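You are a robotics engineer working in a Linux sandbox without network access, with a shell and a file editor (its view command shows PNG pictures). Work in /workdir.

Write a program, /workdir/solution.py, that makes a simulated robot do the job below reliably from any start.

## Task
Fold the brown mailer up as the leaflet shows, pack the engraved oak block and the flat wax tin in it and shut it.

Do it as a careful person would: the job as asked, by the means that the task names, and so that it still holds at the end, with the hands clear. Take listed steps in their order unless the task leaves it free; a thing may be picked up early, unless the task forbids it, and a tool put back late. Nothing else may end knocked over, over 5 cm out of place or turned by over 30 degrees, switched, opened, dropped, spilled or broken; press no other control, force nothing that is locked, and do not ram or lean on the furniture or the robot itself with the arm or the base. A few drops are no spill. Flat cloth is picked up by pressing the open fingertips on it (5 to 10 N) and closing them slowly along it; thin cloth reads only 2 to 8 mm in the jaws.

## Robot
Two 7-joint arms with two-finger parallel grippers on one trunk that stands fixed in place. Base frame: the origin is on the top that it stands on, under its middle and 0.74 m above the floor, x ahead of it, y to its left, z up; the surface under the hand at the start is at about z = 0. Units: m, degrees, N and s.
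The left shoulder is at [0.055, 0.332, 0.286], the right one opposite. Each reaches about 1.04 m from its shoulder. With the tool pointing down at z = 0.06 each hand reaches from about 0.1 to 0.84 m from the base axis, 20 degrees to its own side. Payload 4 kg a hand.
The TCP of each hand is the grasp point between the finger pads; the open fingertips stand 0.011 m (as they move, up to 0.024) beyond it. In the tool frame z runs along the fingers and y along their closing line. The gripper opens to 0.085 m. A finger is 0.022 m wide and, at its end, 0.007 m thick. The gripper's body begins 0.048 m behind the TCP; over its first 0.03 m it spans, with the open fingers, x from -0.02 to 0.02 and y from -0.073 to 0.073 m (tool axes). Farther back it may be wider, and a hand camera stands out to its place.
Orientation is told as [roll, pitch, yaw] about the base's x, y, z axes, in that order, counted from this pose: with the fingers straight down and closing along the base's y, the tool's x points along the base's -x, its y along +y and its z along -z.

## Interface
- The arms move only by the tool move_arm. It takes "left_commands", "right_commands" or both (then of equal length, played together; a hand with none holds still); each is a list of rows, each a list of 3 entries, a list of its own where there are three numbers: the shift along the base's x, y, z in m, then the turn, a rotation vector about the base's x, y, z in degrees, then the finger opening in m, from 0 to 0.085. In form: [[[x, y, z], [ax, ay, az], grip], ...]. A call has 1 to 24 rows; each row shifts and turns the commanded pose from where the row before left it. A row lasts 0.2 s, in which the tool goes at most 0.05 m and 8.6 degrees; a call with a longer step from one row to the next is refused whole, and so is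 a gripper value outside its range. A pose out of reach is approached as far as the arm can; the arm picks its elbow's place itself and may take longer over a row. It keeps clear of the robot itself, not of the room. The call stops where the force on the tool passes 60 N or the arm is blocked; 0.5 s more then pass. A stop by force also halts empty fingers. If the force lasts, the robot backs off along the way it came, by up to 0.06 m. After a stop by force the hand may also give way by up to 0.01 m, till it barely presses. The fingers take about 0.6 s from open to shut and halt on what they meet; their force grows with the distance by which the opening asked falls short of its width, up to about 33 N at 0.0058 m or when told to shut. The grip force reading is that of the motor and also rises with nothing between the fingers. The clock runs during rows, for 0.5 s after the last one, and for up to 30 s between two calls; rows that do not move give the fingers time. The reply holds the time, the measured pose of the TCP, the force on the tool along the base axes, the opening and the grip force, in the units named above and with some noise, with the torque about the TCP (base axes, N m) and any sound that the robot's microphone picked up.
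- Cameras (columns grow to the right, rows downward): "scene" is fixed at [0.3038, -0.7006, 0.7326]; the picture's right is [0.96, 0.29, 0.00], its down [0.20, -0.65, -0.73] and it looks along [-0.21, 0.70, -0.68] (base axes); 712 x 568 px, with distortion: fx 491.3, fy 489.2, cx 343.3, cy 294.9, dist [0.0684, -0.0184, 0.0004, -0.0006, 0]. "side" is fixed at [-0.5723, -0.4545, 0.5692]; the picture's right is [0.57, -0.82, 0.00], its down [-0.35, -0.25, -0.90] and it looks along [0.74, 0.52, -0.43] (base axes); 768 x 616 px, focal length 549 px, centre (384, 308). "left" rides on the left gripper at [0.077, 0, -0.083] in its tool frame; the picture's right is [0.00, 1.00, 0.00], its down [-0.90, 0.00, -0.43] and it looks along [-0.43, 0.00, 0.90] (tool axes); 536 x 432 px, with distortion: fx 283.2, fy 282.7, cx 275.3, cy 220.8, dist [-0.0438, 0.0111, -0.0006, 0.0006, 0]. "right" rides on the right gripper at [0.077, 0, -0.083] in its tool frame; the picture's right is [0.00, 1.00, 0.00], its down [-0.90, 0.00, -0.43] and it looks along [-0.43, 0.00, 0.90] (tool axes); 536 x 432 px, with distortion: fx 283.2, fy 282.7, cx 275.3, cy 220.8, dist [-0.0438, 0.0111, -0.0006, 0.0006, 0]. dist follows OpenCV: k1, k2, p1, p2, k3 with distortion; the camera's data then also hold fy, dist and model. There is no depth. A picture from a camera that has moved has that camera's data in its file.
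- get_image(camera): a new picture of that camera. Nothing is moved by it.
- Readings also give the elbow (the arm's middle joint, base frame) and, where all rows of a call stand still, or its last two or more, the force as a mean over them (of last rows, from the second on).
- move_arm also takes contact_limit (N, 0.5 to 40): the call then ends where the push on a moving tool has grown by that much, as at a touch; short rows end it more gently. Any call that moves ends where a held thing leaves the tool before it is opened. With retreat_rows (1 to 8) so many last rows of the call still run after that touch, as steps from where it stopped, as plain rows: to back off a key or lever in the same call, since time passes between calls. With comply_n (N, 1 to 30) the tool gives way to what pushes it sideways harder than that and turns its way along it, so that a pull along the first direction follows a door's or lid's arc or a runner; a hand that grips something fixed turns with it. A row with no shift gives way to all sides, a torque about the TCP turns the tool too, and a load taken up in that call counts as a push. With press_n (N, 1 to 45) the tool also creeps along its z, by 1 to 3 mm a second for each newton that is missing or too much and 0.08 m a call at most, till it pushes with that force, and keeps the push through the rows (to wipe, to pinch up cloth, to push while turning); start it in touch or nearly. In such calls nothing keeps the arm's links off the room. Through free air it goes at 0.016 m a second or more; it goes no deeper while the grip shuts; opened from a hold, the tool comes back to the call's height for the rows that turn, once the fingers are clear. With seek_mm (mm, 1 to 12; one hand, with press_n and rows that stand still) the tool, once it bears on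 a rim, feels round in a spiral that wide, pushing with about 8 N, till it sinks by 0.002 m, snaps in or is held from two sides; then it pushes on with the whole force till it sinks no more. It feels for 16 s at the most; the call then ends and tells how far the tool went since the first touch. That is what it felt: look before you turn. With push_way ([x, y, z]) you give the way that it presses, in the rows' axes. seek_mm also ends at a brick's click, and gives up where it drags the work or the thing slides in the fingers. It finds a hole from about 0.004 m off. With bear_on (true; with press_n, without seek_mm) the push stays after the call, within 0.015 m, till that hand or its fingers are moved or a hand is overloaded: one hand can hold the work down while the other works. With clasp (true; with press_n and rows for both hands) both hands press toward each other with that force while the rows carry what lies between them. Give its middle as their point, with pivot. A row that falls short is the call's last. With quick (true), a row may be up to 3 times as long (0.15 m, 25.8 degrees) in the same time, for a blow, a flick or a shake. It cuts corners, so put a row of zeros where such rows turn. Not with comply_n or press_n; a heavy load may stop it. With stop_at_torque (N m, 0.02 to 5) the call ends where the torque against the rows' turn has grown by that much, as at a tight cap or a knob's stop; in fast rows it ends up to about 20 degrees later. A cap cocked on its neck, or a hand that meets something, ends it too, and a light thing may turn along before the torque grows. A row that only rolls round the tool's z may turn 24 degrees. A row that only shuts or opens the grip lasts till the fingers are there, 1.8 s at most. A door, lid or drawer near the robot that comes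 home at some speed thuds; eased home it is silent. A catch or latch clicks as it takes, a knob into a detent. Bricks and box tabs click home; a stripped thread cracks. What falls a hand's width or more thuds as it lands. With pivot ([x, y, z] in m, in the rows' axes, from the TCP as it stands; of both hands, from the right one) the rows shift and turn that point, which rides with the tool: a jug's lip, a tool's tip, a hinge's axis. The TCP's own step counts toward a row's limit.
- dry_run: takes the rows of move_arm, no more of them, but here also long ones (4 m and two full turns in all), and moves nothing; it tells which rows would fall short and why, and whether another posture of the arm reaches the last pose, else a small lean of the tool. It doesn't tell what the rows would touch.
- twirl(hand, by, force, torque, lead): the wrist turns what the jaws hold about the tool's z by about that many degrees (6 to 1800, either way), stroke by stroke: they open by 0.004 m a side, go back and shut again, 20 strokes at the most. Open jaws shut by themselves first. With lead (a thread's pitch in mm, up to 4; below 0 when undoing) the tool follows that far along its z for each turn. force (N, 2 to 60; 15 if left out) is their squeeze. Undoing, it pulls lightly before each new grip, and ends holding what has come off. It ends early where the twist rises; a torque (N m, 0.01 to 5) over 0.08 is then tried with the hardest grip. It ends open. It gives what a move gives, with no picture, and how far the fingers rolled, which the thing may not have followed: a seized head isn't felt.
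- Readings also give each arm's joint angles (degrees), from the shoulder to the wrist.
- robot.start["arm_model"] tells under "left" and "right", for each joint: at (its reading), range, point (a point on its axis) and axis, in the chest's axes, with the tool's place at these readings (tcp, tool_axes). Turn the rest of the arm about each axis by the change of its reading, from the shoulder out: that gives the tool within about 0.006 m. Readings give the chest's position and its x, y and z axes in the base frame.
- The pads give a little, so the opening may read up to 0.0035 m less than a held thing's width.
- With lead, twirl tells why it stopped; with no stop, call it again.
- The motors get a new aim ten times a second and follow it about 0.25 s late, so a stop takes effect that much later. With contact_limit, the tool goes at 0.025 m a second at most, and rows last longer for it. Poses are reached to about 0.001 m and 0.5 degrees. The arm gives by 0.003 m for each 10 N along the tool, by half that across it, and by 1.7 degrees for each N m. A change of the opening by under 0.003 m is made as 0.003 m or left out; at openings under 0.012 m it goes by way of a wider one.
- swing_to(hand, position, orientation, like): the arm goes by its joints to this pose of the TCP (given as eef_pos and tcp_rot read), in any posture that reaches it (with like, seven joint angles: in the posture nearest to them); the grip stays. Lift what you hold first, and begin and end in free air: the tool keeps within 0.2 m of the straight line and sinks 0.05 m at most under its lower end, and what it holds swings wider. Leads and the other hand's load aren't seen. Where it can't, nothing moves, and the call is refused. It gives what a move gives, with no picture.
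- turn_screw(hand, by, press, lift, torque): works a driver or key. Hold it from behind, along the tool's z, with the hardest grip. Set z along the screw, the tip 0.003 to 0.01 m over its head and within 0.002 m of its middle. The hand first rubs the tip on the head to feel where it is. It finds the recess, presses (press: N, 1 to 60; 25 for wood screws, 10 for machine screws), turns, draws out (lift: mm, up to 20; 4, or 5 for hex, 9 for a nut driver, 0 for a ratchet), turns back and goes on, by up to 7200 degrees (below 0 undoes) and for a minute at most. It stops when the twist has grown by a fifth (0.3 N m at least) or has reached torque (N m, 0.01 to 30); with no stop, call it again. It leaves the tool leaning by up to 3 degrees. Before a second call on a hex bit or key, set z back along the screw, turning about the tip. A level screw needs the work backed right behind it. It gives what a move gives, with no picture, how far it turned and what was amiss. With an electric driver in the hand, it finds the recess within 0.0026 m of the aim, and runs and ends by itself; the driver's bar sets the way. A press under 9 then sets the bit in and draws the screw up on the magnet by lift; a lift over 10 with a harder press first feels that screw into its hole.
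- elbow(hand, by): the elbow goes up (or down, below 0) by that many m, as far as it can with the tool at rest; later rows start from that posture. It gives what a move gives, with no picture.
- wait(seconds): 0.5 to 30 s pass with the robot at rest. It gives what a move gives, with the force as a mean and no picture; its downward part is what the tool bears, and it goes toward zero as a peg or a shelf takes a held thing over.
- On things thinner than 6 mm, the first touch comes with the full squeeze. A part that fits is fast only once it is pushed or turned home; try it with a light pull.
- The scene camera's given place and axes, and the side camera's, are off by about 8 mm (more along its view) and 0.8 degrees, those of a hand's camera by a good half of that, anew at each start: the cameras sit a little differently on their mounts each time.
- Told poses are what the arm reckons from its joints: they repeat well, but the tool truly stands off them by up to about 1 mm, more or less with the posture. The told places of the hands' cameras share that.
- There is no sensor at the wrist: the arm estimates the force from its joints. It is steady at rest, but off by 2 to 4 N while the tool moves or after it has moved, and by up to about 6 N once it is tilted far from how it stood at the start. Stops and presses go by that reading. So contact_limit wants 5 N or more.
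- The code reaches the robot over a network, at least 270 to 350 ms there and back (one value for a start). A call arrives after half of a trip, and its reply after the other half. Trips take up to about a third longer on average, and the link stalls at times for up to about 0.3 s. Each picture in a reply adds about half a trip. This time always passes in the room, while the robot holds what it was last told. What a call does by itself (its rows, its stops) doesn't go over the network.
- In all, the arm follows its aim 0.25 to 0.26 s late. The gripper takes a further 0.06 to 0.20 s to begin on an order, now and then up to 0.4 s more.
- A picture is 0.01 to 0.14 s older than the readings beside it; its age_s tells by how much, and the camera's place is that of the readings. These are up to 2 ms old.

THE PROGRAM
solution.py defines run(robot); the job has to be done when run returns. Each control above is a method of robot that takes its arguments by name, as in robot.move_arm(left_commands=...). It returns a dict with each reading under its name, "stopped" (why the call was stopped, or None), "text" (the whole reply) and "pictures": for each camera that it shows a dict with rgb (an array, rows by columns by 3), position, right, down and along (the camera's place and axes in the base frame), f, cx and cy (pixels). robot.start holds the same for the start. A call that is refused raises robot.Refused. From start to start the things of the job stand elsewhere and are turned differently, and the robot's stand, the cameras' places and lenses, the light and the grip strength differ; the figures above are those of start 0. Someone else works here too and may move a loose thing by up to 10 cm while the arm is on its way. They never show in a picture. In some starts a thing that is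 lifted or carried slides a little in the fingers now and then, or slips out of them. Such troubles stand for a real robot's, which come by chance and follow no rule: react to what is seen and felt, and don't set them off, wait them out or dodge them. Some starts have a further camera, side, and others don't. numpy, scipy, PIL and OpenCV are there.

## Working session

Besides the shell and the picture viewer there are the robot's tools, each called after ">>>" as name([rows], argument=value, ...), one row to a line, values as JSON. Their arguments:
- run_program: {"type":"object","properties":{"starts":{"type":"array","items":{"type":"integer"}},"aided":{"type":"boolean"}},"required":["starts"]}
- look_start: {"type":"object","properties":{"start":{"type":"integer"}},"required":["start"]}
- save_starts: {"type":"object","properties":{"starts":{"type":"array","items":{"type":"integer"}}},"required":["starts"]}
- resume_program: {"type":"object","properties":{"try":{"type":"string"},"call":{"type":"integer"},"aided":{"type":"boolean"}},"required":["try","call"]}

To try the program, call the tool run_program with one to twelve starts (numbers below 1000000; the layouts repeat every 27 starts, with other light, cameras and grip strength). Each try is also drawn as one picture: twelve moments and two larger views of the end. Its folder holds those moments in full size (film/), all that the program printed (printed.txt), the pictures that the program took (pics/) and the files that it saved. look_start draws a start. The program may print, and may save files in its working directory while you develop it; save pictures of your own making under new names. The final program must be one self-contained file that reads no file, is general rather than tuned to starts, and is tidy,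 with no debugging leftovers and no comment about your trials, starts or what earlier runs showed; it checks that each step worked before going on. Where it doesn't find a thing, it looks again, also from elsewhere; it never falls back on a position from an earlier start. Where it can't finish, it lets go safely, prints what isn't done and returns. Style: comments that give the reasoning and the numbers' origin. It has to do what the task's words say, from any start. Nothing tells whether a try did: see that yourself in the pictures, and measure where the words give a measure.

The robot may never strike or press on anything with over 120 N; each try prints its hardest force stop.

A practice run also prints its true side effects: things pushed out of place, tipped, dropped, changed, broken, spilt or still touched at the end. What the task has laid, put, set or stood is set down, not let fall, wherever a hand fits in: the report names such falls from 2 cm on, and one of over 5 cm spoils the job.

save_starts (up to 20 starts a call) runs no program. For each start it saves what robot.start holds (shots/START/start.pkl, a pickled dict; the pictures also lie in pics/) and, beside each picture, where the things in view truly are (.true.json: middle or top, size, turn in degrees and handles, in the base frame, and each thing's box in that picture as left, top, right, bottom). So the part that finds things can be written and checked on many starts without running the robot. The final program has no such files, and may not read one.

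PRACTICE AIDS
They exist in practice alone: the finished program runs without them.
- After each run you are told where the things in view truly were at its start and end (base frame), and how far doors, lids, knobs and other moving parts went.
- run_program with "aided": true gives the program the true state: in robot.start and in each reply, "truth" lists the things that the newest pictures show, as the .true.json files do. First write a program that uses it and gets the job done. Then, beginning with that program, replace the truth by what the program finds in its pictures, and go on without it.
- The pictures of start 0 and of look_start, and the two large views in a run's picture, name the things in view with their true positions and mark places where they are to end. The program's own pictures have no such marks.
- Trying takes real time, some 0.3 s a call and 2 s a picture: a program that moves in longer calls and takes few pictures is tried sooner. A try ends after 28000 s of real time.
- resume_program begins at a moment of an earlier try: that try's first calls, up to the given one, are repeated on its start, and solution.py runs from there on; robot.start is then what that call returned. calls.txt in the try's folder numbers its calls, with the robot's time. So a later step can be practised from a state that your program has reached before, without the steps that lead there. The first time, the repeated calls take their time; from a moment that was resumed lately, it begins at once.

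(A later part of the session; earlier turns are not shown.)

View /workdir/runs/074_start0/film.png

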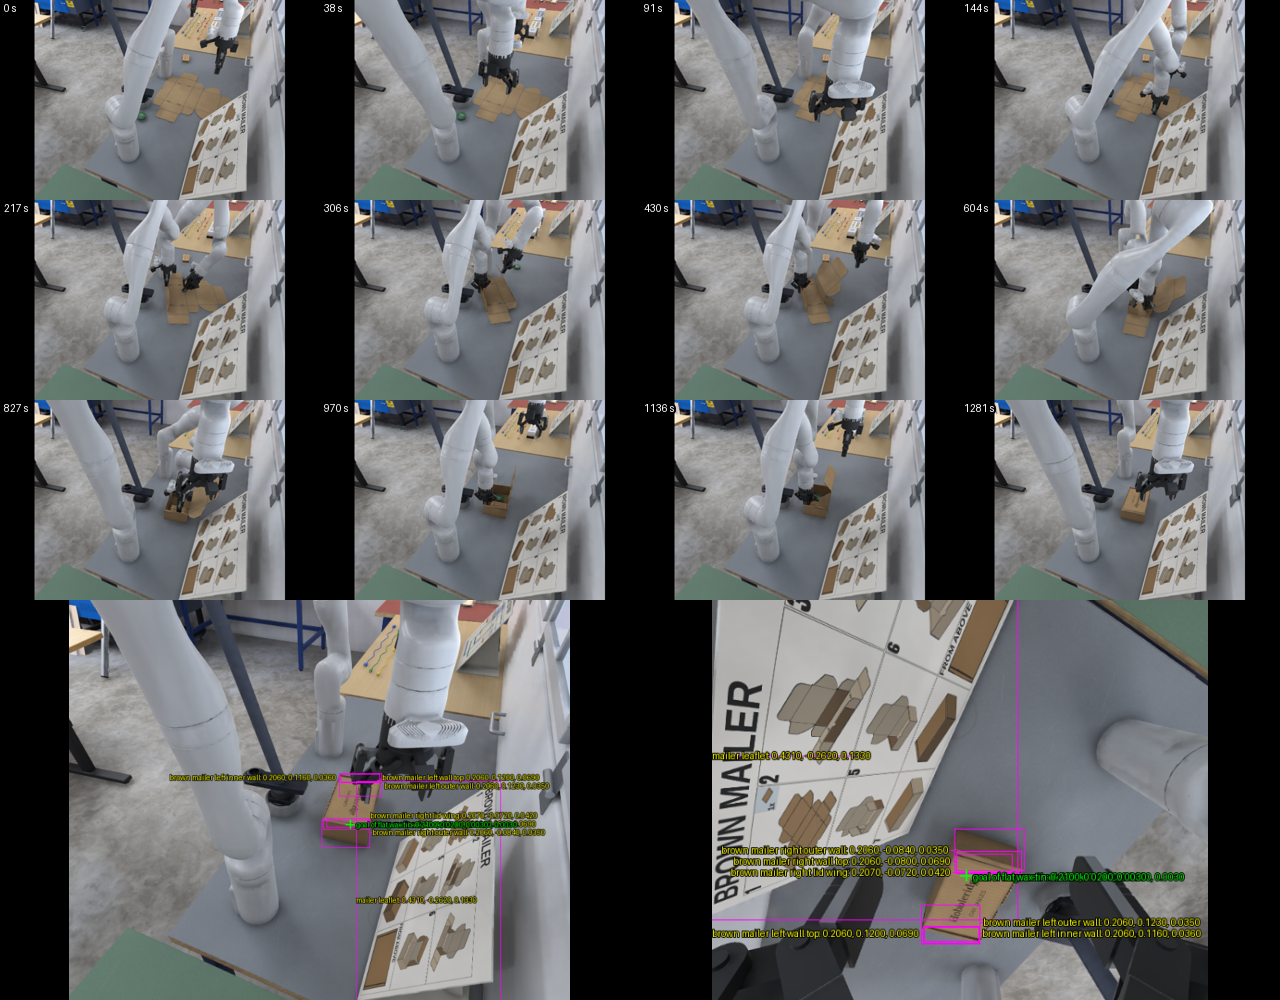

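```bash
cd /workdir; ls; wc -l final/*.py; cat build.py; cat ed.py
```

```text
build.py
chain.py
e1.py
e2.py
e3.py
e4.py
e5.py
e6.py
e7.py
e8.py
ed.py
exp.py
final
final_v0
final_v1
final_v2
final_v3
final_v4
final_v5
geo.py
lay.py
lib0.py
lib1.py
mast.py
mk.sh
mk2.sh
model.py
mont.py
pics
rect.py
runs
shots
sim.py
solution.py
src
start0
summ.py
t1.py
t10.py
t11.py
t12.py
t13.py
t14.py
t15.py
t16.py
t2.py
t3.py
t4.py
t5.py
t6.py
t7.py
t8.py
t9.py
top.py
v
vt.py
x1.py
x2.py
x3.py
  171 final/a_geo.py
  212 final/b_arms.py
  273 final/c_eyes.py
  267 final/d_plan.py
   25 final/dbg.py
  717 final/e_job.py
   74 final/harness.py
 1739 total
"""build.py [last=N] [n=N] [tr=N] [run:step ...] | final"""
import sys,pickle,zlib,base64,glob,ast,re
src='\n\n'.join(open(f'/workdir/final/{f}.py').read() for f in('a_geo','b_arms','c_eyes','d_plan','e_job'))
if sys.argv[1:]!=['final']:
    o=dict(last=99,n=99,tr=3); R={}
    for a in sys.argv[1:]:
        if '=' in a: k,v=a.split('='); o[k]=int(v)
        else:
            r,k=a.split(':'); d=sorted(glob.glob(f'/workdir/runs/{r}*'))[0]; t,s=pickle.load(open(f'{d}/state_{k}.pkl','rb'))
            R[t,int(k)]=base64.b64encode(zlib.compress(pickle.dumps(s))).decode(); print(d.split('/')[-1],[l.strip() for l in open(d+'/log.txt') if l.startswith(f'== {k} ')])
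    src+='\n'+open('/workdir/final/dbg.py').read()+f"\nRESUME={R!r}\nLAST={o['last']}\nNSTEPS={o['n']}\nMAXTROUBLE={o['tr']}\n"+open('/workdir/final/harness.py').read()
ast.parse(src); open('/workdir/solution.py','w').write(src)
def sub(p,pairs):
    p='/workdir/final/'+p+'.py'; s=open(p).read()
    for a,b in pairs:
        if isinstance(a,tuple):
            i=s.index(a[0]); j=s.index(a[1],i); s=s[:i]+b+s[j:]
        else:
            assert s.count(a)==1,(s.count(a),a); s=s.replace(a,b)
    open(p,'w').write(s)
```

```bash
cd /workdir; cat final/a_geo.py final/b_arms.py
```

```text
"""Folds a die-cut mailer, packs an oak block and a wax tin in it and shuts it.

Lengths are in mm and angles in degrees. A hand's pose is that of the tip of its shut fingers.
Poses on the mailer are given in its own frame: the origin under the middle of its base, u from
the front wall toward the lid, v to the left, z up.

Creased card springs back to about 0.56 of the angle at which it was held, so every flap is folded
well past its place and held there for some seconds. The blank weighs next to nothing, so one hand
holds it while the other folds.
"""
import itertools
import re

import cv2
import numpy as np
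from scipy import ndimage, optimize
from scipy.spatial.transform import Rotation


class Trouble(Exception):
    """A step did not go as planned."""


# ---------------------------------------------------------------- geometry

def sind(angle):
    return np.sin(np.radians(angle))


def cosd(angle):
    return np.cos(np.radians(angle))


def vec(*parts):
    return np.array(parts, float)


def unit(v):
    return np.asarray(v, float) / np.linalg.norm(v)


def bearing(v):
    return np.degrees(np.arctan2(v[1], v[0]))


def wrap(angle):
    return (angle + 180) % 360 - 180


def turn(rotvec):
    return Rotation.from_rotvec(np.array(rotvec, float), degrees=True).as_matrix()


def turn_of(matrix):
    return Rotation.from_matrix(matrix).as_rotvec(degrees=True)


def axes(z, x):
    """The rotation with this z axis and its x axis as near to `x` as can be."""
    z = unit(z)
    x = unit(np.asarray(x, float) - z * np.dot(x, z))
    return np.array([x, np.cross(z, x), z]).T


class Frame:
    """A rotation R and a place p. Calling it maps points out of the frame."""

    def __init__(self, R=np.eye(3), p=(0, 0, 0)):
        self.R, self.p = R, np.array(p, float)

    def __call__(self, points):
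        return np.asarray(points, float) @ self.R.T + self.p

    def __matmul__(self, other):
        return Frame(self.R @ other.R, self(other.p))

    def inverse(self):
        return Frame(self.R.T, -self.p @ self.R)

    def shifted(self, *by):
        return Frame(self.R, self.p + by)

    def backed(self, by):
        """Drawn back along the fingers."""
        return Frame(self.R, self.p - by * self.R[:, 2])

    def at_height(self, z):
        return Frame(self.R, (*self.p[:2], z))

    def on_side(self, side):
        """A hand pose written for the left side (1), mirrored for the right (-1)."""
        mirror = np.diag([1., side, 1.])
        return Frame(mirror @ self.R @ mirror, mirror @ self.p)

    @property
    def yaw(self):
        return bearing(self.R[:, 0])


def flat(x, y, yaw=0):
    """The frame of a thing that lies on the table."""
    return Frame(turn([0, 0, yaw]), (x, y, 0))


def aim(lean_u=0, lean_v=0, camera=180):
    """Tool axes: the wrist leans toward +u and +v, the camera stands out toward that bearing."""
    z = -unit([np.tan(np.radians(lean_u)), np.tan(np.radians(lean_v)), 1])
    x = vec(cosd(camera), sind(camera), 0)
    x[2] = -(x @ z) / z[2]
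    return axes(z, x)


def pose(u, v, z, *attitude):
    return Frame(aim(*attitude), (u, v, z))


# ---------------------------------------------------------------- the things

CARD = 3.0
HALF_DEPTH = 61.4    # from the middle of the base to the front and back creases
WALL = 67.0          # height of a wall, crease to edge
LID = 119.5          # lid, from its hinge to the tuck's crease
LID_HINGE = HALF_DEPTH + WALL
TUCK_HINGE = LID_HINGE + LID
BLOCK = (100., 52., 19.)
TIN = (55., 55., 20.)


def die_cut():
    """The blank as measured in pictures of it.

    For each panel: its parent, a point on its crease, the way it runs from there, its outline."""
    panels = {
        'base': (None, None, None, [(-61.4, -103.2), (61.4, -103.2), (61.4, 103.2), (-61.4, 103.2)]),
        'front': ('base', (-61.4, 0), (-1, 0), [(-61.4, -100), (-61.4, 100), (-128.5, 100), (-128.5, 11),
                                                (-121, 8), (-117.5, 0), (-121, -8), (-128.5, -11),
                                                (-128.5, -100)]),
        'back': ('base', (61.4, 0), (1, 0), [(61.4, -100), (128.5, -100), (128.5, 100), (61.4, 100)]),
        'lid': ('back', (128.5, 0), (1, 0), [(128.5, -92), (248, -92), (248, 92), (128.5, 92)]),
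        'tuck': ('lid', (248, 0), (1, 0), [(248, -88), (291, -88), (305, -82), (311, -68), (311, 68),
                                           (305, 82), (291, 88), (248, 88)])}
    left = (('front ear', 'front', [(-65, 100), (-65, 158.5), (-111, 158.5), (-126, 132), (-127, 100)]),
            ('back ear', 'back', [(65, 100), (127, 100), (126, 132), (111, 158.5), (65, 158.5)]),
            ('outer', 'base', [(-63, 103.2), (63, 103.2), (63, 170.2), (-63, 170.2)]),
            ('top', '{} outer', [(-60, 170.2), (60, 170.2), (60, 177), (-60, 177)]),
            ('inner', '{} top', [(-59, 177), (59, 177), (56, 243.5), (-56, 243.5)]),
            ('wing', 'lid', [(131, 92), (243, 92), (223, 151), (185, 151), (171, 144), (155, 132), (141, 116),
                             (131, 96)]))
    for (hand, side), (name, parent, outline) in itertools.product(SIDE.items(), left):
        panels[f'{hand} {name}'] = (parent.format(hand), (0, side * outline[0][1]), (0, side),
                                    [(u, side * v) for u, v in outline])
    return panels


SIDE = {'left': 1, 'right': -1}
OTHER = {'left': 'right', 'right': 'left'}
PANELS = die_cut()
WINGS = ('left wing', 'right wing')


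def folded(angles):
    """For each panel, the frame that takes its flat coordinates to where these folds put them."""
    frames = {'base': Frame()}
    for name, (parent, crease, way, _) in PANELS.items():
        if parent:
            R = turn(vec(way[1], -way[0], 0) * angles.get(name, 0))
            crease = vec(*crease, CARD / 2)
            frames[name] = frames[parent] @ Frame(R, crease - R @ crease)
    return frames


# ---------------------------------------------------------------- the arms

TIP = 24.            # the shut fingertips stand this far beyond the TCP
WRIST = 334.         # and this far from the wrist's centre (arm_model)
UPPER_ARM, FOREARM = 421., 314.
SHOULDER = vec(60, 330, 286)   # the left one
PAD = (11., 7.)      # a fingertip's half width and its thickness
DOWN = np.diag([-1., 1., -1.])
LANE = 310.          # travelling height: over the upright lid (251) and the leaflet (265)
NEAR, FAR = 256., 705.   # the elbow's stops keep the wrist between 254 and 735 from the shoulder
JOINT_LIMITS = vec(165, 120, 170, 170, 150, 112, 171)   # a few degrees inside the joints' ranges


def shortfall(opening):
    """How far open fingertips end short of shut ones: each swings on a 57.5 mm link."""
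    return 57.5 - np.sqrt(57.5 ** 2 - (opening / 2 - 5.6) ** 2)


def from_shoulder(hand, tip):
    """The wrist as seen from the shoulder, mirrored to the left arm."""
    return tip.on_side(SIDE[hand]).backed(WRIST).p - SHOULDER


def posture(hand, tip):
    """Joint angles that reach a pose with the elbow on top."""
    wrist = from_shoulder(hand, tip)
    span = np.clip(np.linalg.norm(wrist), 200, UPPER_ARM + FOREARM - 1)

    def corner(a, b, opposite):
        return np.degrees(np.arccos((a * a + b * b - opposite ** 2) / (2 * a * b)))

    elbow = 180 - corner(UPPER_ARM, FOREARM, span)
    lift = bearing((wrist[2], np.hypot(*wrist[:2]))) - corner(UPPER_ARM, span, FOREARM)
    forearm = turn([0, 0, bearing(wrist)]) @ turn([0, lift + elbow, 0])
    R = forearm.T @ tip.on_side(SIDE[hand]).R
    roll, bend, spin = Rotation.from_matrix(R).as_euler('ZYZ', degrees=True)
    if abs(roll) > 135:
        roll, bend, spin = wrap(roll + 180), -bend, spin + 180
    return vec(-bearing(wrist), lift, 0, elbow, roll, bend, wrap(spin - 180))


def beads(start, end, radius):
    """A rod as a row of balls (x, y, z, radius)."""
    count = 2 + int(np.linalg.norm(np.subtract(end, start)) / (0.8 * radius))
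    return np.c_[np.linspace(start, end, count), np.full(count, radius)]


# The camera mast with its foot and bracket, and the columns under the two shoulders.
COLUMNS = {hand: beads((60, 330 * side, 15), (60, 330 * side, 290), 49) for hand, side in SIDE.items()}
TRUNK = np.vstack([[(0, 0, 12, 56)], beads((0, 0, 110), (-110, 0, 735), 22), *COLUMNS.values(),
                   beads((-90, 10, 102), (52, 10, 102), 21), beads((-90, -10, 102), (52, -10, 102), 21)])
ARM_GAP = 28.   # the robot keeps one arm about this far from the other
# Behind the fingers: palm, camera, its bracket and the wrist, in the tip's frame.
PALM = np.vstack([[(0, 20, -112, 31), (0, -20, -112, 31), (55, 0, -123, 26), (78, 0, -123, 26), (-35, 0, -130, 25),
                   (57, 22, -177, 28), (57, -22, -177, 28)], beads((0, 0, -175), (0, 0, -WRIST), 47)])


def hand_balls(tip, opening):
    half, short = opening / 2, shortfall(opening)
    finger = np.array([(0, half + 4, -short - 11, 11), (0, half + 7, -short - 30, 12),
                       (0, half + 10, -short - 50, 16), (0, 0.7 * half + 27, -short - 70, 16),
                       (0, 0.3 * half + 46, -92, 16)])
    balls = np.vstack([finger, finger * (1, -1, 1, 1), PALM])
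    return np.c_[tip(balls[:, :3]), balls[:, 3]]


def gap(balls, others):
    """The least distance between two sets of balls."""
    apart = np.linalg.norm(balls[:, None, :3] - others[:, :3], axis=2)
    return (apart - balls[:, 3:] - others[:, 3]).min()


def arm_balls(hand, tip, opening=0):
    """The hand and the forearm as they will stand at a pose."""
    heading, lift = posture(hand, tip)[:2]
    elbow = SHOULDER + UPPER_ARM * vec(sind(lift) * cosd(heading), -sind(lift) * sind(heading), cosd(lift))
    return np.vstack([hand_balls(tip, opening), beads(tip.backed(WRIST).p, elbow * (1, SIDE[hand], 1), 46)])


def feasible(hand, tip, opening=0, obstacles=TRUNK):
    if not NEAR <= np.linalg.norm(from_shoulder(hand, tip)) <= FAR or (abs(posture(hand, tip)) > JOINT_LIMITS).any():
        return False
    balls = arm_balls(hand, tip, opening)
    return gap(balls, obstacles) > 5 and gap(balls, COLUMNS[OTHER[hand]]) > ARM_GAP


def eased(hand, tip):
    """The pose, leant away from the shoulder about the fingertips as far as the elbow needs."""
    while np.linalg.norm(wrist := from_shoulder(hand, tip)) < NEAR + 4:
        outward = unit(wrist[:2]) * (1, SIDE[hand])
        tip = Frame(turn([-outward[1], outward[0], 0]) @ tip.R, tip.p)
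    return tip


class Arms:
    """Moves the hands to absolute poses. `at` and `opening` hold what they were last told."""

    def __init__(self, robot):
        self.robot, self.reply = robot, robot.start
        self.at = {hand: self.measured(hand) for hand in SIDE}
        self.opening = {hand: min(85, self.width(hand)) for hand in SIDE}
        self.clicks = 0

    def measured(self, hand):
        R = Rotation.from_euler('xyz', self.reply[f'{hand}_tcp_rot'], degrees=True).as_matrix() @ DOWN
        return Frame(R, vec(*self.reply[f'{hand}_eef_pos']) * 1000).backed(-TIP)

    def width(self, hand):
        return self.reply[f'{hand}_grip_width'] * 1000

    def balls(self, hand):
        """The arm and the hand where they are now."""
        tip, elbow = self.at[hand], vec(*self.reply[f'{hand}_elbow']) * 1000
        return np.vstack([hand_balls(tip, self.opening[hand]), beads(tip.backed(WRIST).p, elbow, 46),
                          beads(elbow, SHOULDER * (1, SIDE[hand], 1), 50)])

    def call(self, control, **arguments):
        try:
            self.reply = getattr(self.robot, control)(**arguments)
        except self.robot.Refused as refusal:
            raise Trouble(f'{control} was refused: {refusal}')
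        self.clicks += sum(line.count('click') for line in self.reply['text'].split('\n')
                           if line.startswith('heard'))

    def wait(self, seconds):
        self.call('wait', seconds=seconds)

    def rows_through(self, plan, step):
        """Cuts each hand's way through its keys into as many rows as the slowest hand needs."""
        rows = {hand: [(self.at[hand], self.opening[hand])] for hand in plan}
        for keys in zip(*plan.values()):
            legs = {}
            for hand, key in zip(plan, keys):
                start, opening = rows[hand][-1]
                goal, wanted = key if isinstance(key, tuple) else (key, opening)
                legs[hand] = start, opening, turn_of(goal.R @ start.R.T), goal.p - start.p, wanted - opening
            count = 1 + int(max(max(np.linalg.norm(spin) / 8, np.linalg.norm(shift) / step)
                                for _, _, spin, shift, _ in legs.values()) - 1e-6)
            for hand, (start, opening, spin, shift, widen) in legs.items():
                rows[hand] += [(Frame(turn(spin * t) @ start.R, start.p + shift * t), opening + widen * t)
                               for t in np.arange(1, count + 1) / count]
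        return {hand: way[1:] for hand, way in rows.items()}

    def play(self, plan, step=35, **options):
        """Takes the hands through their keys, each a pose or (pose, opening), `step` mm a row.

        Returns False if a touch that was asked for (contact_limit) ended the move."""
        rows = self.rows_through(plan, step)
        done, total = 0, len(next(iter(rows.values())))
        while done < total:
            commands = {}
            for hand, way in rows.items():
                tcps = [self.at[hand].backed(TIP)] + [tip.backed(TIP) for tip, _ in way[done:done + 24]]
                commands[f'{hand}_commands'] = [
                    [list((b.p - a.p) / 1000), list(turn_of(b.R @ a.R.T)), float(np.clip(opening, 0, 85)) / 1000]
                    for a, b, (_, opening) in zip(tcps, tcps[1:], way[done:])]
            self.call('move_arm', **commands, **options)
            stopped = self.reply['stopped'] or ('out of reach' if 'out of reach' in self.reply['text'] else '')
            row = re.search(r'row (\d+)', stopped)
            done = min(total, done + (int(row[1]) if row else 24))
            for hand, way in rows.items():
                self.at[hand], self.opening[hand] = way[done - 1]
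            if not stopped:
                continue
            # A stop ends the push of both hands, also of one that was holding still.
            self.at = {hand: self.measured(hand) for hand in SIDE}
            if 'left the tool' in stopped:
                # A flap that springs off the fingers is reported like this too, so the move goes
                # on. Whoever carries something checks the fingers' width.
                rest = {hand: way[done - 1:] for hand, way in rows.items()}
                return self.play(rest, step, **options)
            if 'contact_limit' in options:
                return False
            raise Trouble(stopped)
        return True

    def move(self, hand, *keys, **options):
        return self.play({hand: keys}, **options)

    def grip(self, hand, opening):
        self.move(hand, (self.at[hand], opening))

    def swing(self, hand, tip):
        """Goes by the joints. Rows would let the shoulder's joints drift toward their stops."""
        self.call('swing_to', hand=hand, position=list(tip.backed(TIP).p / 1000), like=list(posture(hand, tip)),
                  orientation=list(Rotation.from_matrix(tip.R @ DOWN).as_euler('xyz', degrees=True)))
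        self.at[hand] = self.measured(hand) if self.reply['stopped'] else tip
        if self.reply['stopped']:
            raise Trouble(self.reply['stopped'])

    def travel(self, hand, goal, opening):
        """Up, over and down to a pose in free air. Up there the hand hangs straight, within reach."""
        def over(tip):
            outward = tip.p[:2] - SHOULDER[:2] * (1, SIDE[hand])
            excess = max(0, np.linalg.norm(outward) - 590)
            options = [pose(*(tip.p[:2] - excess * unit(outward)), LANE, 0, 0, tip.yaw + by) for by in (0, 15, -15)]
            return min(options, key=lambda option: max(160, abs(posture(hand, option)[6] - posture(hand, tip)[6]),
                                                       abs(posture(hand, option)[6])))

        if self.at[hand].p[2] < LANE - 40:
            self.swing(hand, over(self.at[hand]))
        if abs(opening - self.opening[hand]) > 1:
            self.grip(hand, opening)
        if goal.p[2] < LANE - 40:
            self.swing(hand, over(goal))
        self.swing(hand, goal)

    def lower(self, hand, by):
        """Goes down by so much, or till it touches something. Returns whether it did."""
        return not self.move(hand, self.at[hand].shifted(0, 0, -by), step=5, contact_limit=7)
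```

```bash
cd /workdir; cat final/c_eyes.py final/d_plan.py
```

```text
# ---------------------------------------------------------------- shapes as the cameras see them

class Slab:
    """An upright prism: its faces, and points along its edges."""

    def __init__(self, outline, height):
        low = np.c_[np.array(outline, float), np.zeros(len(outline))]
        high = low + (0, 0, height)
        after = np.roll(np.arange(len(low)), -1)
        self.corners = np.vstack([low, high])
        self.faces = [np.arange(len(low)), np.arange(len(low)) + len(low)]
        self.faces += [np.array([i, j, j + len(low), i + len(low)]) for i, j in enumerate(after)]
        self.points = np.vstack([np.linspace(a, b, 1 + int(np.linalg.norm(b - a) / 6), endpoint=False)
                                 for ring in (low, high) for a, b in zip(ring, ring[after])])


CARD_SLABS = {name: Slab(panel[3], CARD) for name, panel in PANELS.items()}
ITEM_SLABS = {'block': Slab([(a * BLOCK[0] / 2, b * BLOCK[1] / 2) for a, b in ((1, 1), (-1, 1), (-1, -1), (1, -1))],
                            BLOCK[2]),
              'tin': Slab([TIN[0] / 2 * vec(cosd(a), sind(a)) for a in range(0, 360, 15)], TIN[2])}


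def mailer_shape(place, angles):
    return [(CARD_SLABS[name], place @ frame) for name, frame in folded(angles).items()]


def item_shape(name, place):
    return [(ITEM_SLABS[name], place)]


def edge_points(shape):
    return np.vstack([frame(slab.points) for slab, frame in shape])


def paint(shape, size, to_pixels):
    """The silhouette of a shape, as a mask of that size."""
    mask = np.zeros(size, np.uint8)
    for slab, frame in shape:
        corners = np.round(to_pixels(frame(slab.corners)) * 16).astype(np.int32)
        for face in slab.faces:
            cv2.fillPoly(mask, [corners[face]], 1, shift=4)
    return mask


def grown(mask, by):
    return cv2.distanceTransform((mask == 0).astype(np.uint8), cv2.DIST_L2, 5) <= by


# A plan of the table as far as the arms reach: rows along x, columns along y.
CELL, PLAN_CORNER, PLAN_SIZE = 4.0, vec(-260, -860), (230, 430)


def to_plan(points):
    """(column, row) of the cells under these points."""
    return ((np.asarray(points)[..., :2] - PLAN_CORNER) / CELL)[..., ::-1]


def sample(image, pixels):
    return ndimage.map_coordinates(image, pixels.T[::-1], order=1, mode='nearest')


def footprint(shape):
    return paint(shape, PLAN_SIZE, to_plan) > 0


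class View:
    """A hand camera's picture without its distortion, and what in it the robot hides."""

    def __init__(self, hand, picture, mount, balls):
        self.hand = hand
        self.told = Frame(np.array([picture[axis] for axis in ('right', 'down', 'along')]).T,
                          vec(*picture['position']) * 1000)
        self.camera = self.told @ mount
        self.lens = np.array([[picture['f'], 0, picture['cx']],
                              [0, picture.get('fy', picture['f']), picture['cy']], [0, 0, 1]])
        rgb = cv2.undistort(np.float32(picture['rgb']), self.lens, vec(*picture.get('dist', [0] * 5)))
        # Ratios of the colours do not change with light and shade.
        red, green, blue = np.log(cv2.GaussianBlur(rgb, (0, 0), 0.9) + 6).transpose(2, 0, 1)
        self.warmth, self.greenness = red - blue, green - (red + blue) / 2
        hidden = np.uint8(rgb.max(axis=2) < 12)
        hidden[[0, -1]] = hidden[:, [0, -1]] = 1
        for *centre, radius in balls:
            seen = self.camera.inverse()(centre)
            if seen[2] > 1.5 * radius:
                reach = self.lens[0, 0] * (radius + 4) * np.linalg.norm(seen) / seen[2] ** 2
                cv2.circle(hidden, np.int32(self.pixels(np.array([centre]))[0]), int(reach), 1, -1)
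        self.clear = ~grown(hidden, 3)

    def pixels(self, points, camera=None):
        seen = (camera or self.camera).inverse()(points) @ self.lens.T
        return seen[:, :2] / np.maximum(seen[:, 2:], 20)

    def on_plan(self, image, height=0):
        """The image laid onto the plan, as if all in it were at that height."""
        cells = np.array([[0, CELL, PLAN_CORNER[0]], [CELL, 0, PLAN_CORNER[1]], [0, 0, height]])
        cells[:, 2] -= self.camera.p
        return cv2.warpPerspective(np.float32(image), self.lens @ self.camera.R.T @ cells, PLAN_SIZE[::-1],
                                   flags=cv2.INTER_LINEAR | cv2.WARP_INVERSE_MAP)

    def sort_colours(self, table):
        """Card and oak are 0.47 warmer than the grey table; floor and paper less than 0.2."""
        warmth, greenness = self.warmth - table[0], self.greenness - table[1]
        tint = np.hypot(*(cv2.GaussianBlur(part, (0, 0), 1.5) for part in (warmth, greenness)))
        self.masks = {'brown': (warmth > 0.27) & (greenness < 0.2), 'bare': tint < 0.065,
                      'green': ndimage.binary_fill_holes((greenness > 0.16) & (warmth < 0.3))}
        self.outside = {}
        for colour in ('brown', 'green'):
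            mask = np.uint8(self.masks[colour])
            self.outside[colour] = (cv2.distanceTransform(1 - mask, cv2.DIST_L2, 5)
                                    - cv2.distanceTransform(mask, cv2.DIST_L2, 5) + mask - 0.5)

    def silhouette(self, shape):
        return paint(shape, self.clear.shape, self.pixels)

    def rim(self, shape):
        """Which of the shape's edge points lie on its silhouette, in plain view."""
        pixels = self.pixels(edge_points(shape))
        depth = cv2.distanceTransform(self.silhouette(shape), cv2.DIST_L2, 5)
        return (sample(depth, pixels) < 1.6) & (sample(np.float32(self.clear), pixels) > 0.99)


def fit(views, colour, shape_of, start, slack, cameras_of=None):
    """The numbers with which shape_of(numbers) has the outline that the views show in that colour.

    `slack` is how far each number may be off. The weight of far misses falls from pass to pass, so
    that neighbours of the same colour and things in the way count little in the end."""
    cameras_of = cameras_of or (lambda numbers: [view.camera for view in views])
    numbers = start = np.array(start, float)
    for tolerance in (12, 5, 2, 1):
        for view, camera in zip(views, cameras_of(numbers)):
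            view.camera = camera
        rims = [view.rim(shape_of(numbers)) for view in views]

        def misses(trial):
            points = edge_points(shape_of(trial))
            off = np.concatenate([sample(view.outside[colour], view.pixels(points[rim], camera))
                                  for view, rim, camera in zip(views, rims, cameras_of(trial))])
            return np.r_[tolerance * np.arctan(off / tolerance), 8 * (trial - start) / slack]

        def slopes(trial):
            return np.array([misses(trial + nudge) - misses(trial - nudge)
                             for nudge in np.diag(slack) / 40]).T * 20 / slack

        numbers = optimize.least_squares(misses, numbers, slopes, x_scale=slack, max_nfev=8).x
    return numbers


def misfit(views, shape):
    """In how many pixels the shape and the brown in the pictures disagree."""
    return sum((((view.silhouette(shape) > 0) != view.masks['brown']) & view.clear).sum() for view in views)


def rim_misses(views, shape, moves):
    """For each move of the whole shape, the mean distance in pixels from its rim to a brown outline.

    It is capped at 12, so that things in the way count little; what is out of view counts 8."""
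    points, misses = edge_points(shape), []
    for view in views:
        rim = points[view.rim(shape)][::3]
        chart = np.where(view.clear, np.minimum(abs(view.outside['brown']), 12), 8)
        pixels = view.pixels(np.vstack([move(rim) for move in moves]))
        misses.append(sample(chart, pixels).reshape(len(moves), -1))
    misses = np.hstack(misses)
    return misses.mean(axis=1) if misses.shape[1] > 15 else np.full(len(moves), 12.)


def shares(views, height=0, without=()):
    """For each colour, a plan of the share of the views that show it; 0 where none sees the cell."""
    clear = [view.clear & ~grown(view.silhouette(without), 3) for view in views]
    seen = np.maximum(0.5, sum(view.on_plan(mask, height) for view, mask in zip(views, clear)))
    return {colour: sum(view.on_plan(mask & view.masks[colour], height) for view, mask in zip(views, clear)) / seen
            for colour in views[0].masks}


def search(inside, around, shape_at, yaws):
    """The place where a shape covers most of one plan and is ringed by most of another, and its score."""
    half = int(np.linalg.norm(edge_points(shape_at(Frame())), axis=1).max() / CELL) + 8
    inside, around = (cv2.copyMakeBorder(np.float32(plan), *[half] * 4, cv2.BORDER_CONSTANT) for plan in (inside, around))
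    best = (None, -np.inf)
    for yaw in yaws:
        body = paint(shape_at(flat(0, 0, yaw)), (2 * half + 1,) * 2, lambda points: points[:, 1::-1] / CELL + half)
        ring = grown(body, 7) & ~grown(body, 2)
        score = sum(cv2.matchTemplate(plan, np.float32(part / part.sum()), cv2.TM_CCORR)
                    for plan, part in ((inside, body), (around, ring)))
        cell = np.unravel_index(score.argmax(), score.shape)
        if score[cell] > best[1]:
            best = flat(*(PLAN_CORNER + CELL * vec(*cell)), yaw), score[cell]
    return best


def numbers_of(place):
    return [*place.p[:2], place.yaw]


class Eyes:
    """Finds the things in the hand cameras' pictures."""

    def __init__(self, arms):
        self.arms = arms
        self.mount = {hand: Frame() for hand in SIDE}   # how each camera sits off its told place
        self.table = {}                                 # the table's colour in each camera

    def view(self, hand):
        picture = self.arms.robot.get_image(camera=hand)['pictures'][hand]
        view = View(hand, picture, self.mount[hand], np.vstack([TRUNK] + [self.arms.balls(h) for h in SIDE]))
        if hand in self.table:
            view.sort_colours(self.table[hand])
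        return view

    def learn_table(self, views):
        """Before the shoulders lie the blank and the table, which is the bluer of the two."""
        near = footprint([(Slab([(60, -400), (270, -400), (270, 400), (60, 400)], 0), Frame())])
        for hand in SIDE:
            own = [view for view in views if view.hand == hand]
            warmth, greenness = np.hstack([[view.on_plan(part)[near & (view.on_plan(view.clear) > 0.99)]
                                            for part in (view.warmth, view.greenness)] for view in own])
            grey = warmth < np.percentile(warmth, 10) + 0.15
            self.table[hand] = np.median(warmth[grey]), np.median(greenness[grey])
            for view in own:
                view.sort_colours(self.table[hand])

    def find_blank(self, views):
        """Finds the flat blank anywhere. Seen from several sides, it also shows how the cameras sit."""
        plan = shares(views)
        place, score = search(plan['brown'] - plan['bare'], -plan['brown'],
                              lambda at: mailer_shape(at, {}), range(0, 360, 4))
        if score < 0.6:   # 1 if all of it is brown and nothing round it is
            return None

        def mounts(numbers):
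            return {hand: Frame(turn(part[3:]), part[:3]) for hand, part in zip(SIDE, numbers[3:].reshape(2, 6))}

        # The mounts are said to be off by about 4.5 mm and 0.45 degrees.
        slack = vec(20, 20, 5, *[4.5, 4.5, 4.5, 0.45, 0.45, 0.45] * 2)
        numbers = fit(views, 'brown', lambda n: mailer_shape(flat(*n[:3]), {}), numbers_of(place) + [0] * 12, slack,
                      lambda n: [view.told @ mounts(n)[view.hand] for view in views])
        self.mount = mounts(numbers)
        return flat(*numbers[:3])

    @staticmethod
    def follow_mailer(views, place, angles, loose):
        """The mailer's place and the angles of its loose panels, starting from what is believed.

        If that does not match the pictures, it has been moved: shifts up to 120 mm are tried."""
        def parts(numbers):
            return flat(*numbers[:3]), {**angles, **dict(zip(loose, numbers[3:]))}

        def fitted(start):
            numbers = fit(views, 'brown', lambda n: mailer_shape(*parts(n)),
                          numbers_of(start) + [angles[name] for name in loose], vec(20, 20, 5, *[8] * len(loose)))
            return rim_misses(views, mailer_shape(*parts(numbers)), [Frame()])[0], *parts(numbers)

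        best = fitted(place)
        if best[0] > 2.5:
            shifts = range(-120, 121, 10)
            trials = [place @ flat(*move) for move in itertools.product(shifts, shifts, range(-30, 31, 6))]
            misses = rim_misses(views, mailer_shape(place, angles), [trial @ place.inverse() for trial in trials])
            best = min([best] + [fitted(trials[i]) for i in np.argsort(misses)[:3]], key=lambda found: found[0])
        if best[0] > 5:
            raise Trouble('the mailer is not to be made out in the pictures')
        return best[1:]

    @staticmethod
    def find_item(name, views, mailer):
        """Where the block or the tin lies, or None. Oak cannot be told from the mailer behind it."""
        colour, yaws = ('brown', range(0, 180, 6)) if name == 'block' else ('green', [0])
        plan = shares(views, height=14, without=mailer if name == 'block' else ())
        place, score = search(plan[colour], plan['bare'] - plan[colour], lambda at: item_shape(name, at), yaws)
        if score < (1.1 if name == 'block' else 0.7):   # 1 for its colour, and 1 more for bare table all round
            return None
        return flat(*fit(views, colour, lambda n: item_shape(name, flat(*n)), numbers_of(place), vec(20, 20, 20)))


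# ---------------------------------------------------------------- where the work is done

# Both hands reach the strip before the mast, 0.15 to 0.3 m out. The mailer is brought there and
# shifted from step to step, so that no wrist has to come nearer to its shoulder than it can.
FRONT_STAND = flat(185, 130, 18)   # the front edge is clear of the mast
BACK_STAND = flat(150, 130, 27)    # no part of the hand behind the flat lid is over 0.5 m out
FOLD_STAND = flat(222, -45)
BOX_STAND = flat(222, 20)
TUCK_STAND = flat(212, 55)
WATCH = pose(310, 260, 330, 0, 0, 70)   # an idle left hand looks on from here
LOOKOUTS = (pose(270, 520, 400, 0, 0, 0), pose(300, 150, 400, 0, 0, 0),
            pose(230, 190, 300, 0, 0, -75), pose(220, 170, 300, 0, 0, 90))
MORE_LOOKOUTS = (pose(330, 330, 400, 0, 0, 110), pose(120, 640, 400, 0, 0, 20), pose(380, 420, 400, 0, 0, -100))


def side_stand(side, x, y):
    """For work on one side, the mailer stands toward the other."""
    return flat(x, -side * y)


def between(start, end, share, turned):
    return flat(*(start.p + share * (end.p - start.p))[:2], start.yaw + share * turned)


def straight_way(start, end):
    return [between(start, end, share, wrap(end.yaw - start.yaw)) for share in np.linspace(0, 1, 9)]


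def clear_way(start, end):
    """A way for the mailer on which its raised front wall and its side panels stay before the trunk.

    A half turn goes anticlockwise: the lid then swings out on the right."""
    turned = (end.yaw - start.yaw + 90) % 360 - 90
    wall = flat(-HALF_DEPTH, 0)
    raised = np.vstack([beads((-HALF_DEPTH - lean, -150, z), (-HALF_DEPTH - lean, 150, z), 14)
                        for lean, z in ((3, 15), (13, 55))])
    corners = [(u, v, 0) for u in (-56, 56) for v in (-244, 244)]
    way = [start]
    for share in np.linspace(0, 1, 9 + int(abs(turned) / 6))[1:-1]:
        place = between(start @ wall, end @ wall, share, turned) @ wall.inverse()
        while gap(np.c_[place(raised[:, :3]), raised[:, 3]], TRUNK) < 8 or place(corners)[:, 0].min() < -5:
            place = place.shifted(3, 0, 0)
        way.append(place)
    return way + [end]


def pinch_at(v, camera, z=5, lean_v=0):
    """Fingers astride the front wall. Deep down they also hold the base flat."""
    return pose(-HALF_DEPTH, v, z, 0, lean_v, camera)


def pinch_reach(hand, grip, way):
    """How many places far this pinch takes the mailer along a way."""
    if not (feasible(hand, way[0] @ grip, 55) and feasible(hand, way[0] @ grip.shifted(-7, 0, 130), 85)):
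        return 0
    return len(list(itertools.takewhile(lambda place: feasible(hand, place @ grip, 40), way)))


def plan_pinch(way, z):
    """The hand and the pinch that take the mailer farthest along a way, and how many places far."""
    options = [(hand, pinch_at(v, camera, z)) for v in (25, -25, 0, 50, -50, 75, -75)
               for hand in ('right', 'left') for camera in (90, -90)]
    return max(((*option, pinch_reach(*option, way)) for option in options), key=lambda plan: plan[2])


def behind(name, angles, point, R):
    """The fingertips against the outside of a folded panel, at a point of the flat blank."""
    panel = folded(angles)[name]
    sides = np.clip(-4 * panel.R[:, 2] @ R[:, :2], -1, 1)
    return Frame(R, panel((*point, 0)) + R[:, :2] @ (sides * PAD))


def front_arc(v, camera, lean):
    """No finger gets under flat card. So its side bears on the cut edge, 7 mm too near the crease,
    and takes the edge up by friction; from 70 degrees on it pushes on the wall's face."""
    keys = [pose(-132.5, v, -1.2, 0, 0, camera)]
    for angle in range(5, 91, 5):
        bite, under = np.interp(angle, (0, 20, 50, 70), (7, 8, 6, 0)), np.interp(angle, (0, 25, 50, 70), (2.7, 4, 6, 14))
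        keys.append(pose(bite - HALF_DEPTH - PAD[0] - WALL * cosd(angle) - 1.5 * sind(angle), v,
                         1.5 + WALL * sind(angle) - under, 0, 0, camera))
    return keys + [behind('front', {'front': angle}, (-HALF_DEPTH - 52, v), aim(lean * (angle - 90) / 43, 0, camera))
                   for angle in range(98, 134, 7)]


def plan_front(box):
    """(holder, its pose, lifter, its keys) for the front wall where the blank lies, or None.

    Both work on one line across the crease; off it, the push would turn the blank."""
    plans = []
    for lifter, v in itertools.product(SIDE, (25, -25, 55, -55)):
        holder, arcs, presses = OTHER[lifter], [], []
        for camera, lean in itertools.product((180, 0), (0, -15, -30)):
            keys = front_arc(v, camera, lean)
            outmost = [box @ key for key in (keys[0].shifted(-16, 0, 0), keys[18], keys[-1])]
            if all(feasible(lifter, key) for key in outmost) and feasible(lifter, outmost[0].shifted(0, 0, 130), 85):
                arcs.append((abs(lean) / 2, keys, np.vstack([arm_balls(lifter, key) for key in outmost])))
        for u, lean_u, lean_v, camera in itertools.product((5, 25, 45), (0, 14, 28), (0, 12, -12), (90, -90, 0)):
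            press = pose(u, v, CARD, lean_u, lean_v, camera)
            if arcs and feasible(holder, box @ press) and feasible(holder, box @ press.shifted(0, 0, 130), 85):
                presses.append((lean_u / 2 + abs(lean_v) + u / 5, press, arm_balls(holder, box @ press)))
        for (effort, keys, swept), (more, press, balls) in itertools.product(arcs, presses):
            if (apart := gap(swept, balls)) > 15:
                plans.append((effort + more + abs(v) / 10 - min(apart, 40), (holder, press, lifter, keys)))
    return min(plans, key=lambda plan: plan[0])[1] if plans else None


# ---------------------------------------------------------------- the block and the tin

ITEM_WIDTH = {'block': BLOCK[1], 'tin': TIN[0]}
ITEM_HOVER = 110.
# In the box: where each goes, and the bearings that the camera may have. The open knuckles span
# 126 mm and the box is 117 deep, so the fingers close across the box or on a diagonal.
BERTHS = {'block': ((0, -27), (180,)), 'tin': ((-3, 38), (135, -135))}


def grasps(name, place, leans):
    """Poses that take an item by its sides. They lean about the closing line, so the pads lie flat."""
    cameras = (place.yaw, place.yaw + 180) if name == 'block' else sorted(range(0, 360, 15), key=lambda a: a % 90)
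    return [flat(*place.p[:2], camera) @ pose(0, 0, 3 + PAD[0] * abs(sind(lean)) / 2, lean, 0, 0)
            for lean in leans for camera in cameras]


def fence(table):
    """Points where the table that was seen ends ahead. What stands there, like the leaflet, is
    taken to lean back by half its height; the hands never go further out than 505 mm."""
    first = int((240 - PLAN_CORNER[0]) / CELL)
    ends = 240 + CELL * np.argmin(ndimage.binary_closing(table, iterations=5)[first:], axis=0)
    return np.array([(min(505, max(280, x) + z / 2), PLAN_CORNER[1] + CELL * column, z, 0)
                     for column, x in list(enumerate(ends))[::7] for z in range(10, 400, 45)])


def item_way(hand, grasp, goal, box, turned, pace, limit):
    """Carries low, in an arc round the shoulder that is cut off at x = limit.

    The hand turns `pace` times as fast as it goes. A standing box is entered over a side wall."""
    stops = [grasp.p[:2], goal]
    if box is not None:
        stops.insert(1, box((-20, np.copysign(210, box.inverse()(grasp.p)[1]), 0))[:2])
    centre = SHOULDER[:2] * (1, SIDE[hand])
    for share in np.linspace(0, 1, 21):
        heading, radius = (np.interp(share, np.linspace(0, 1, len(stops)), [measure(stop - centre) for stop in stops])
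                           for measure in (bearing, np.linalg.norm))
        outmost = max(limit, grasp.p[0] - 600 * share, goal[0] - 600 * (1 - share)) - centre[0]
        point = centre + min(radius, outmost / max(cosd(heading), 0.01)) * vec(cosd(heading), sind(heading))
        lift = 32 if box is None else np.interp(np.linalg.norm(point - box.p[:2]), (190, 230), (88, 32))
        yield eased(hand, Frame(turn([0, 0, min(1, share * pace) * turned]) @ grasp.R, (*point, grasp.p[2] + lift)))


def plan_transfer(name, place, goals, leans, obstacles, box, skip):
    """(hand, grasp, keys, last pose) for the first goal (point, camera bearings) that a hand can serve.

    The `skip` best grasps come last, so that one that has failed is not tried again and again."""
    opening, radius = ITEM_WIDTH[name] + 7, np.linalg.norm(ITEM_SLABS[name].corners[0])

    def reachable(hand, tip, opening):
        return all(feasible(hand, at, opening, obstacles[hand]) for at in (tip, tip.backed(ITEM_HOVER)))

    def checked(hand, way):
        keys = []
        for key in way:
            if not feasible(hand, key, opening, obstacles[hand]):
                return None
            if keys and (abs(posture(hand, key) - posture(hand, keys[-1])).max() > 90
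                         or gap(np.array([[*key.p, radius]]), TRUNK) < -60 / len(keys) ** 2):
                return None
            keys.append(key)
        return keys

    picks = [(hand, grasp) for hand in SIDE for grasp in itertools.islice(
        (grasp for grasp in grasps(name, place, leans) if reachable(hand, grasp, 85)), 4)]
    picks.sort(key=lambda pick: round(pick[1].R[2, 2], 2))
    for (point, cameras), (hand, grasp) in itertools.product(goals, picks[skip:] + picks[:skip]):
        for turned in sorted((wrap(camera - grasp.yaw) for camera in cameras), key=abs):
            end = Frame(turn([0, 0, turned]) @ grasp.R, (*point, grasp.p[2]))
            if not reachable(hand, end, opening):
                continue
            for style in itertools.product((turned, turned - np.copysign(360, turned)), (1, 2), (280, 240, 200)):
                if keys := checked(hand, item_way(hand, grasp, point, box, *style)):
                    return hand, grasp, keys, end
    return None


# ---------------------------------------------------------------- the folds, for the left side

BACK_LINE = 25.   # v of both hands at the flat lid: it keeps the holder off the mast


def lid_edge(angle, radius, under):
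    """The side of the fingers on the tuck's cut edge, which is 248 from the back crease when flat."""
    return pose(HALF_DEPTH + radius * cosd(angle) + PAD[0], BACK_LINE, 1.5 + radius * sind(angle) - under)


# Up and over with the lid's far end. The way stays under that end even if only the lid's own hinge gives.
LID_SWEEP = [pose(u, BACK_LINE, z, lean) for u, z, lean in (
    (335, 5, 0), (317, 5, 0), (316, 23, 0), (305, 62, 0), (286, 96, 0), (259, 122, 0), (228, 140, 0), (193, 150, 5),
    (152, 152, 12), (112, 148, 18), (72, 140, 22))]


def back_stand(back):
    """Where the mailer stands at this angle of the back wall: the hand at the lid keeps its distance."""
    return between(BACK_STAND, FOLD_STAND, np.interp(back, (30, 100), (0, 1)), FOLD_STAND.yaw - BACK_STAND.yaw)


# Round the front ear's crease, to 145 degrees.
FRONT_EAR = [pose(u, v, 32, 0, lean, 30) for u, v, lean in (
    (-86, 144, 0), (-76, 144, 0), (-54, 145, 0), (-30, 131, 0), (-17, 113, 6), (-15, 93, 9), (-26, 71, 12))]
# The back ear stands under the lid's wing. The hand reaches in low from the side and hooks it round,
# while the holder shifts the mailer (x, y) so that the hand stays in one place.
BACK_EAR = [((x, y), pose(*key)) for x, y, *key in (
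    (195, 50, 60, 210, 100, 14, 20, 70), (168, 38, 120, 200, 60, 3, 36, 100), (168, 38, 120, 185, 18, 0, 40, 100),
    (168, 38, 122, 130, 14, 0, 41, 100), (188, 47, 98, 135, 17, 0, 40, 100), (208, 55, 77, 142, 20, 3, 39, 105),
    (226, 63, 52, 143, 24, 7, 34, 115), (232, 66, 32, 132, 28, 8, 28, 125), (232, 66, 20, 113, 31, 5, 22, 132),
    (232, 66, 19, 93, 32, 2, 16, 132), (232, 66, 29, 69, 32, -2, 12, 128))]
# The path of the side panel's free end as its three creases fold together, with the opening: shut
# fingers lift it upright, then the inner finger rolls it over while the outer one backs the wall.
SIDE_WALL = [(pose(*key), opening) for *key, opening in (
    (-9.5, 222.4, 30.3, 20, 31, 65, 0), (-9.2, 200.3, 61.9, 19, 29, 45, 0), (0, 173.3, 85.2, 16, 27, 25, 0),
    (0, 142.8, 103.8, 13, 25, 8, 0), (0, 107.5, 112.3, 10, 25, 0, 0), (0, 81.3, 104.3, 6, 25, 0, 20),
    (0, 78.5, 79.4, 6, 25, 0, 50), (0, 79, 53.6, 6, 25, 0, 66), (0, 80.6, 36.2, 4, 22, 0, 57),
    (0, 85.7, 28.7, 2, 17, 0, 45), (0, 86, 10, 0, 4, 0, 42))]


def tray(**angles):
    """The panels' frames once the walls stand."""
    return folded({'back': 90, **{name.replace('_', ' '): angle for name, angle in angles.items()}})


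def wing_grip(lid, wing, back=90, camera=-1, radius=84):
    """The wing between the pads, `radius` up the lid. The hand comes down along the lid, leaning 10
    degrees out, with its camera on the inner (-1) or outer side (1)."""
    panel = tray(back=back, lid=lid, left_wing=wing)['left wing']
    return panel @ Frame(axes((-cosd(10), -sind(10), 0), (0, camera, 0)), (LID_HINGE + radius, 128, CARD / 2))


def crank_grip(back, slope):
    """The grip that cranks the back wall: near the lid's hinge, or the load would pry the fingers open."""
    return wing_grip(slope - back, 0, back, camera=1, radius=56)


def tuck_grip(lid, tuck):
    return tray(lid=lid, tuck=tuck)['tuck'] @ Frame(axes((-1, 0, 0), (0, -1, 0)), (TUCK_HINGE + 28, 30, CARD / 2))


def corner_hold(lid, wing, lean_u, lean_v, radius, opening=48):
    """Open fingers astride the corner of lid and wing, one pad's edge on each, `radius` up the lid."""
    R, panels = aim(lean_u, lean_v, 45), tray(lid=lid, left_wing=wing)
    rows, sums = [], []
    for panel in (panels['lid'], panels['left wing']):
        normal = -panel.R[:, 2]
        finger = R[:, 1] * np.sign(normal @ R[:, 1]) * opening / 2
        rows.append(normal)
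        sums.append(normal @ (panel((200, 92, 0)) - finger + shortfall(opening) * R[:, 2])
                    + PAD[0] * abs(normal @ R[:, 0]))
    rows.append(panels['lid'].R[:, 0])
    sums.append(rows[2] @ (panels['lid']((LID_HINGE + radius, 0, 0)) - finger))
    return Frame(R, np.linalg.solve(rows, sums)), opening


def nose_hold(lid, tuck, down_tuck, up_lid, over_lid=0):
    """Open fingers astride the tuck's crease: one pad on the lid, the other on the tuck."""
    panels = tray(lid=lid, tuck=tuck)
    on_lid, on_tuck = panels['lid']((LID_HINGE + up_lid, 0, -over_lid)), panels['tuck']((TUCK_HINGE + down_tuck, 0, 0))
    opening, across = np.linalg.norm(on_lid - on_tuck), unit(on_lid - on_tuck)
    R = axes((across[2], 0, -across[0]), (0, 1, 0))
    return Frame(R, (on_lid + on_tuck) / 2).backed(-shortfall(opening)), opening
```

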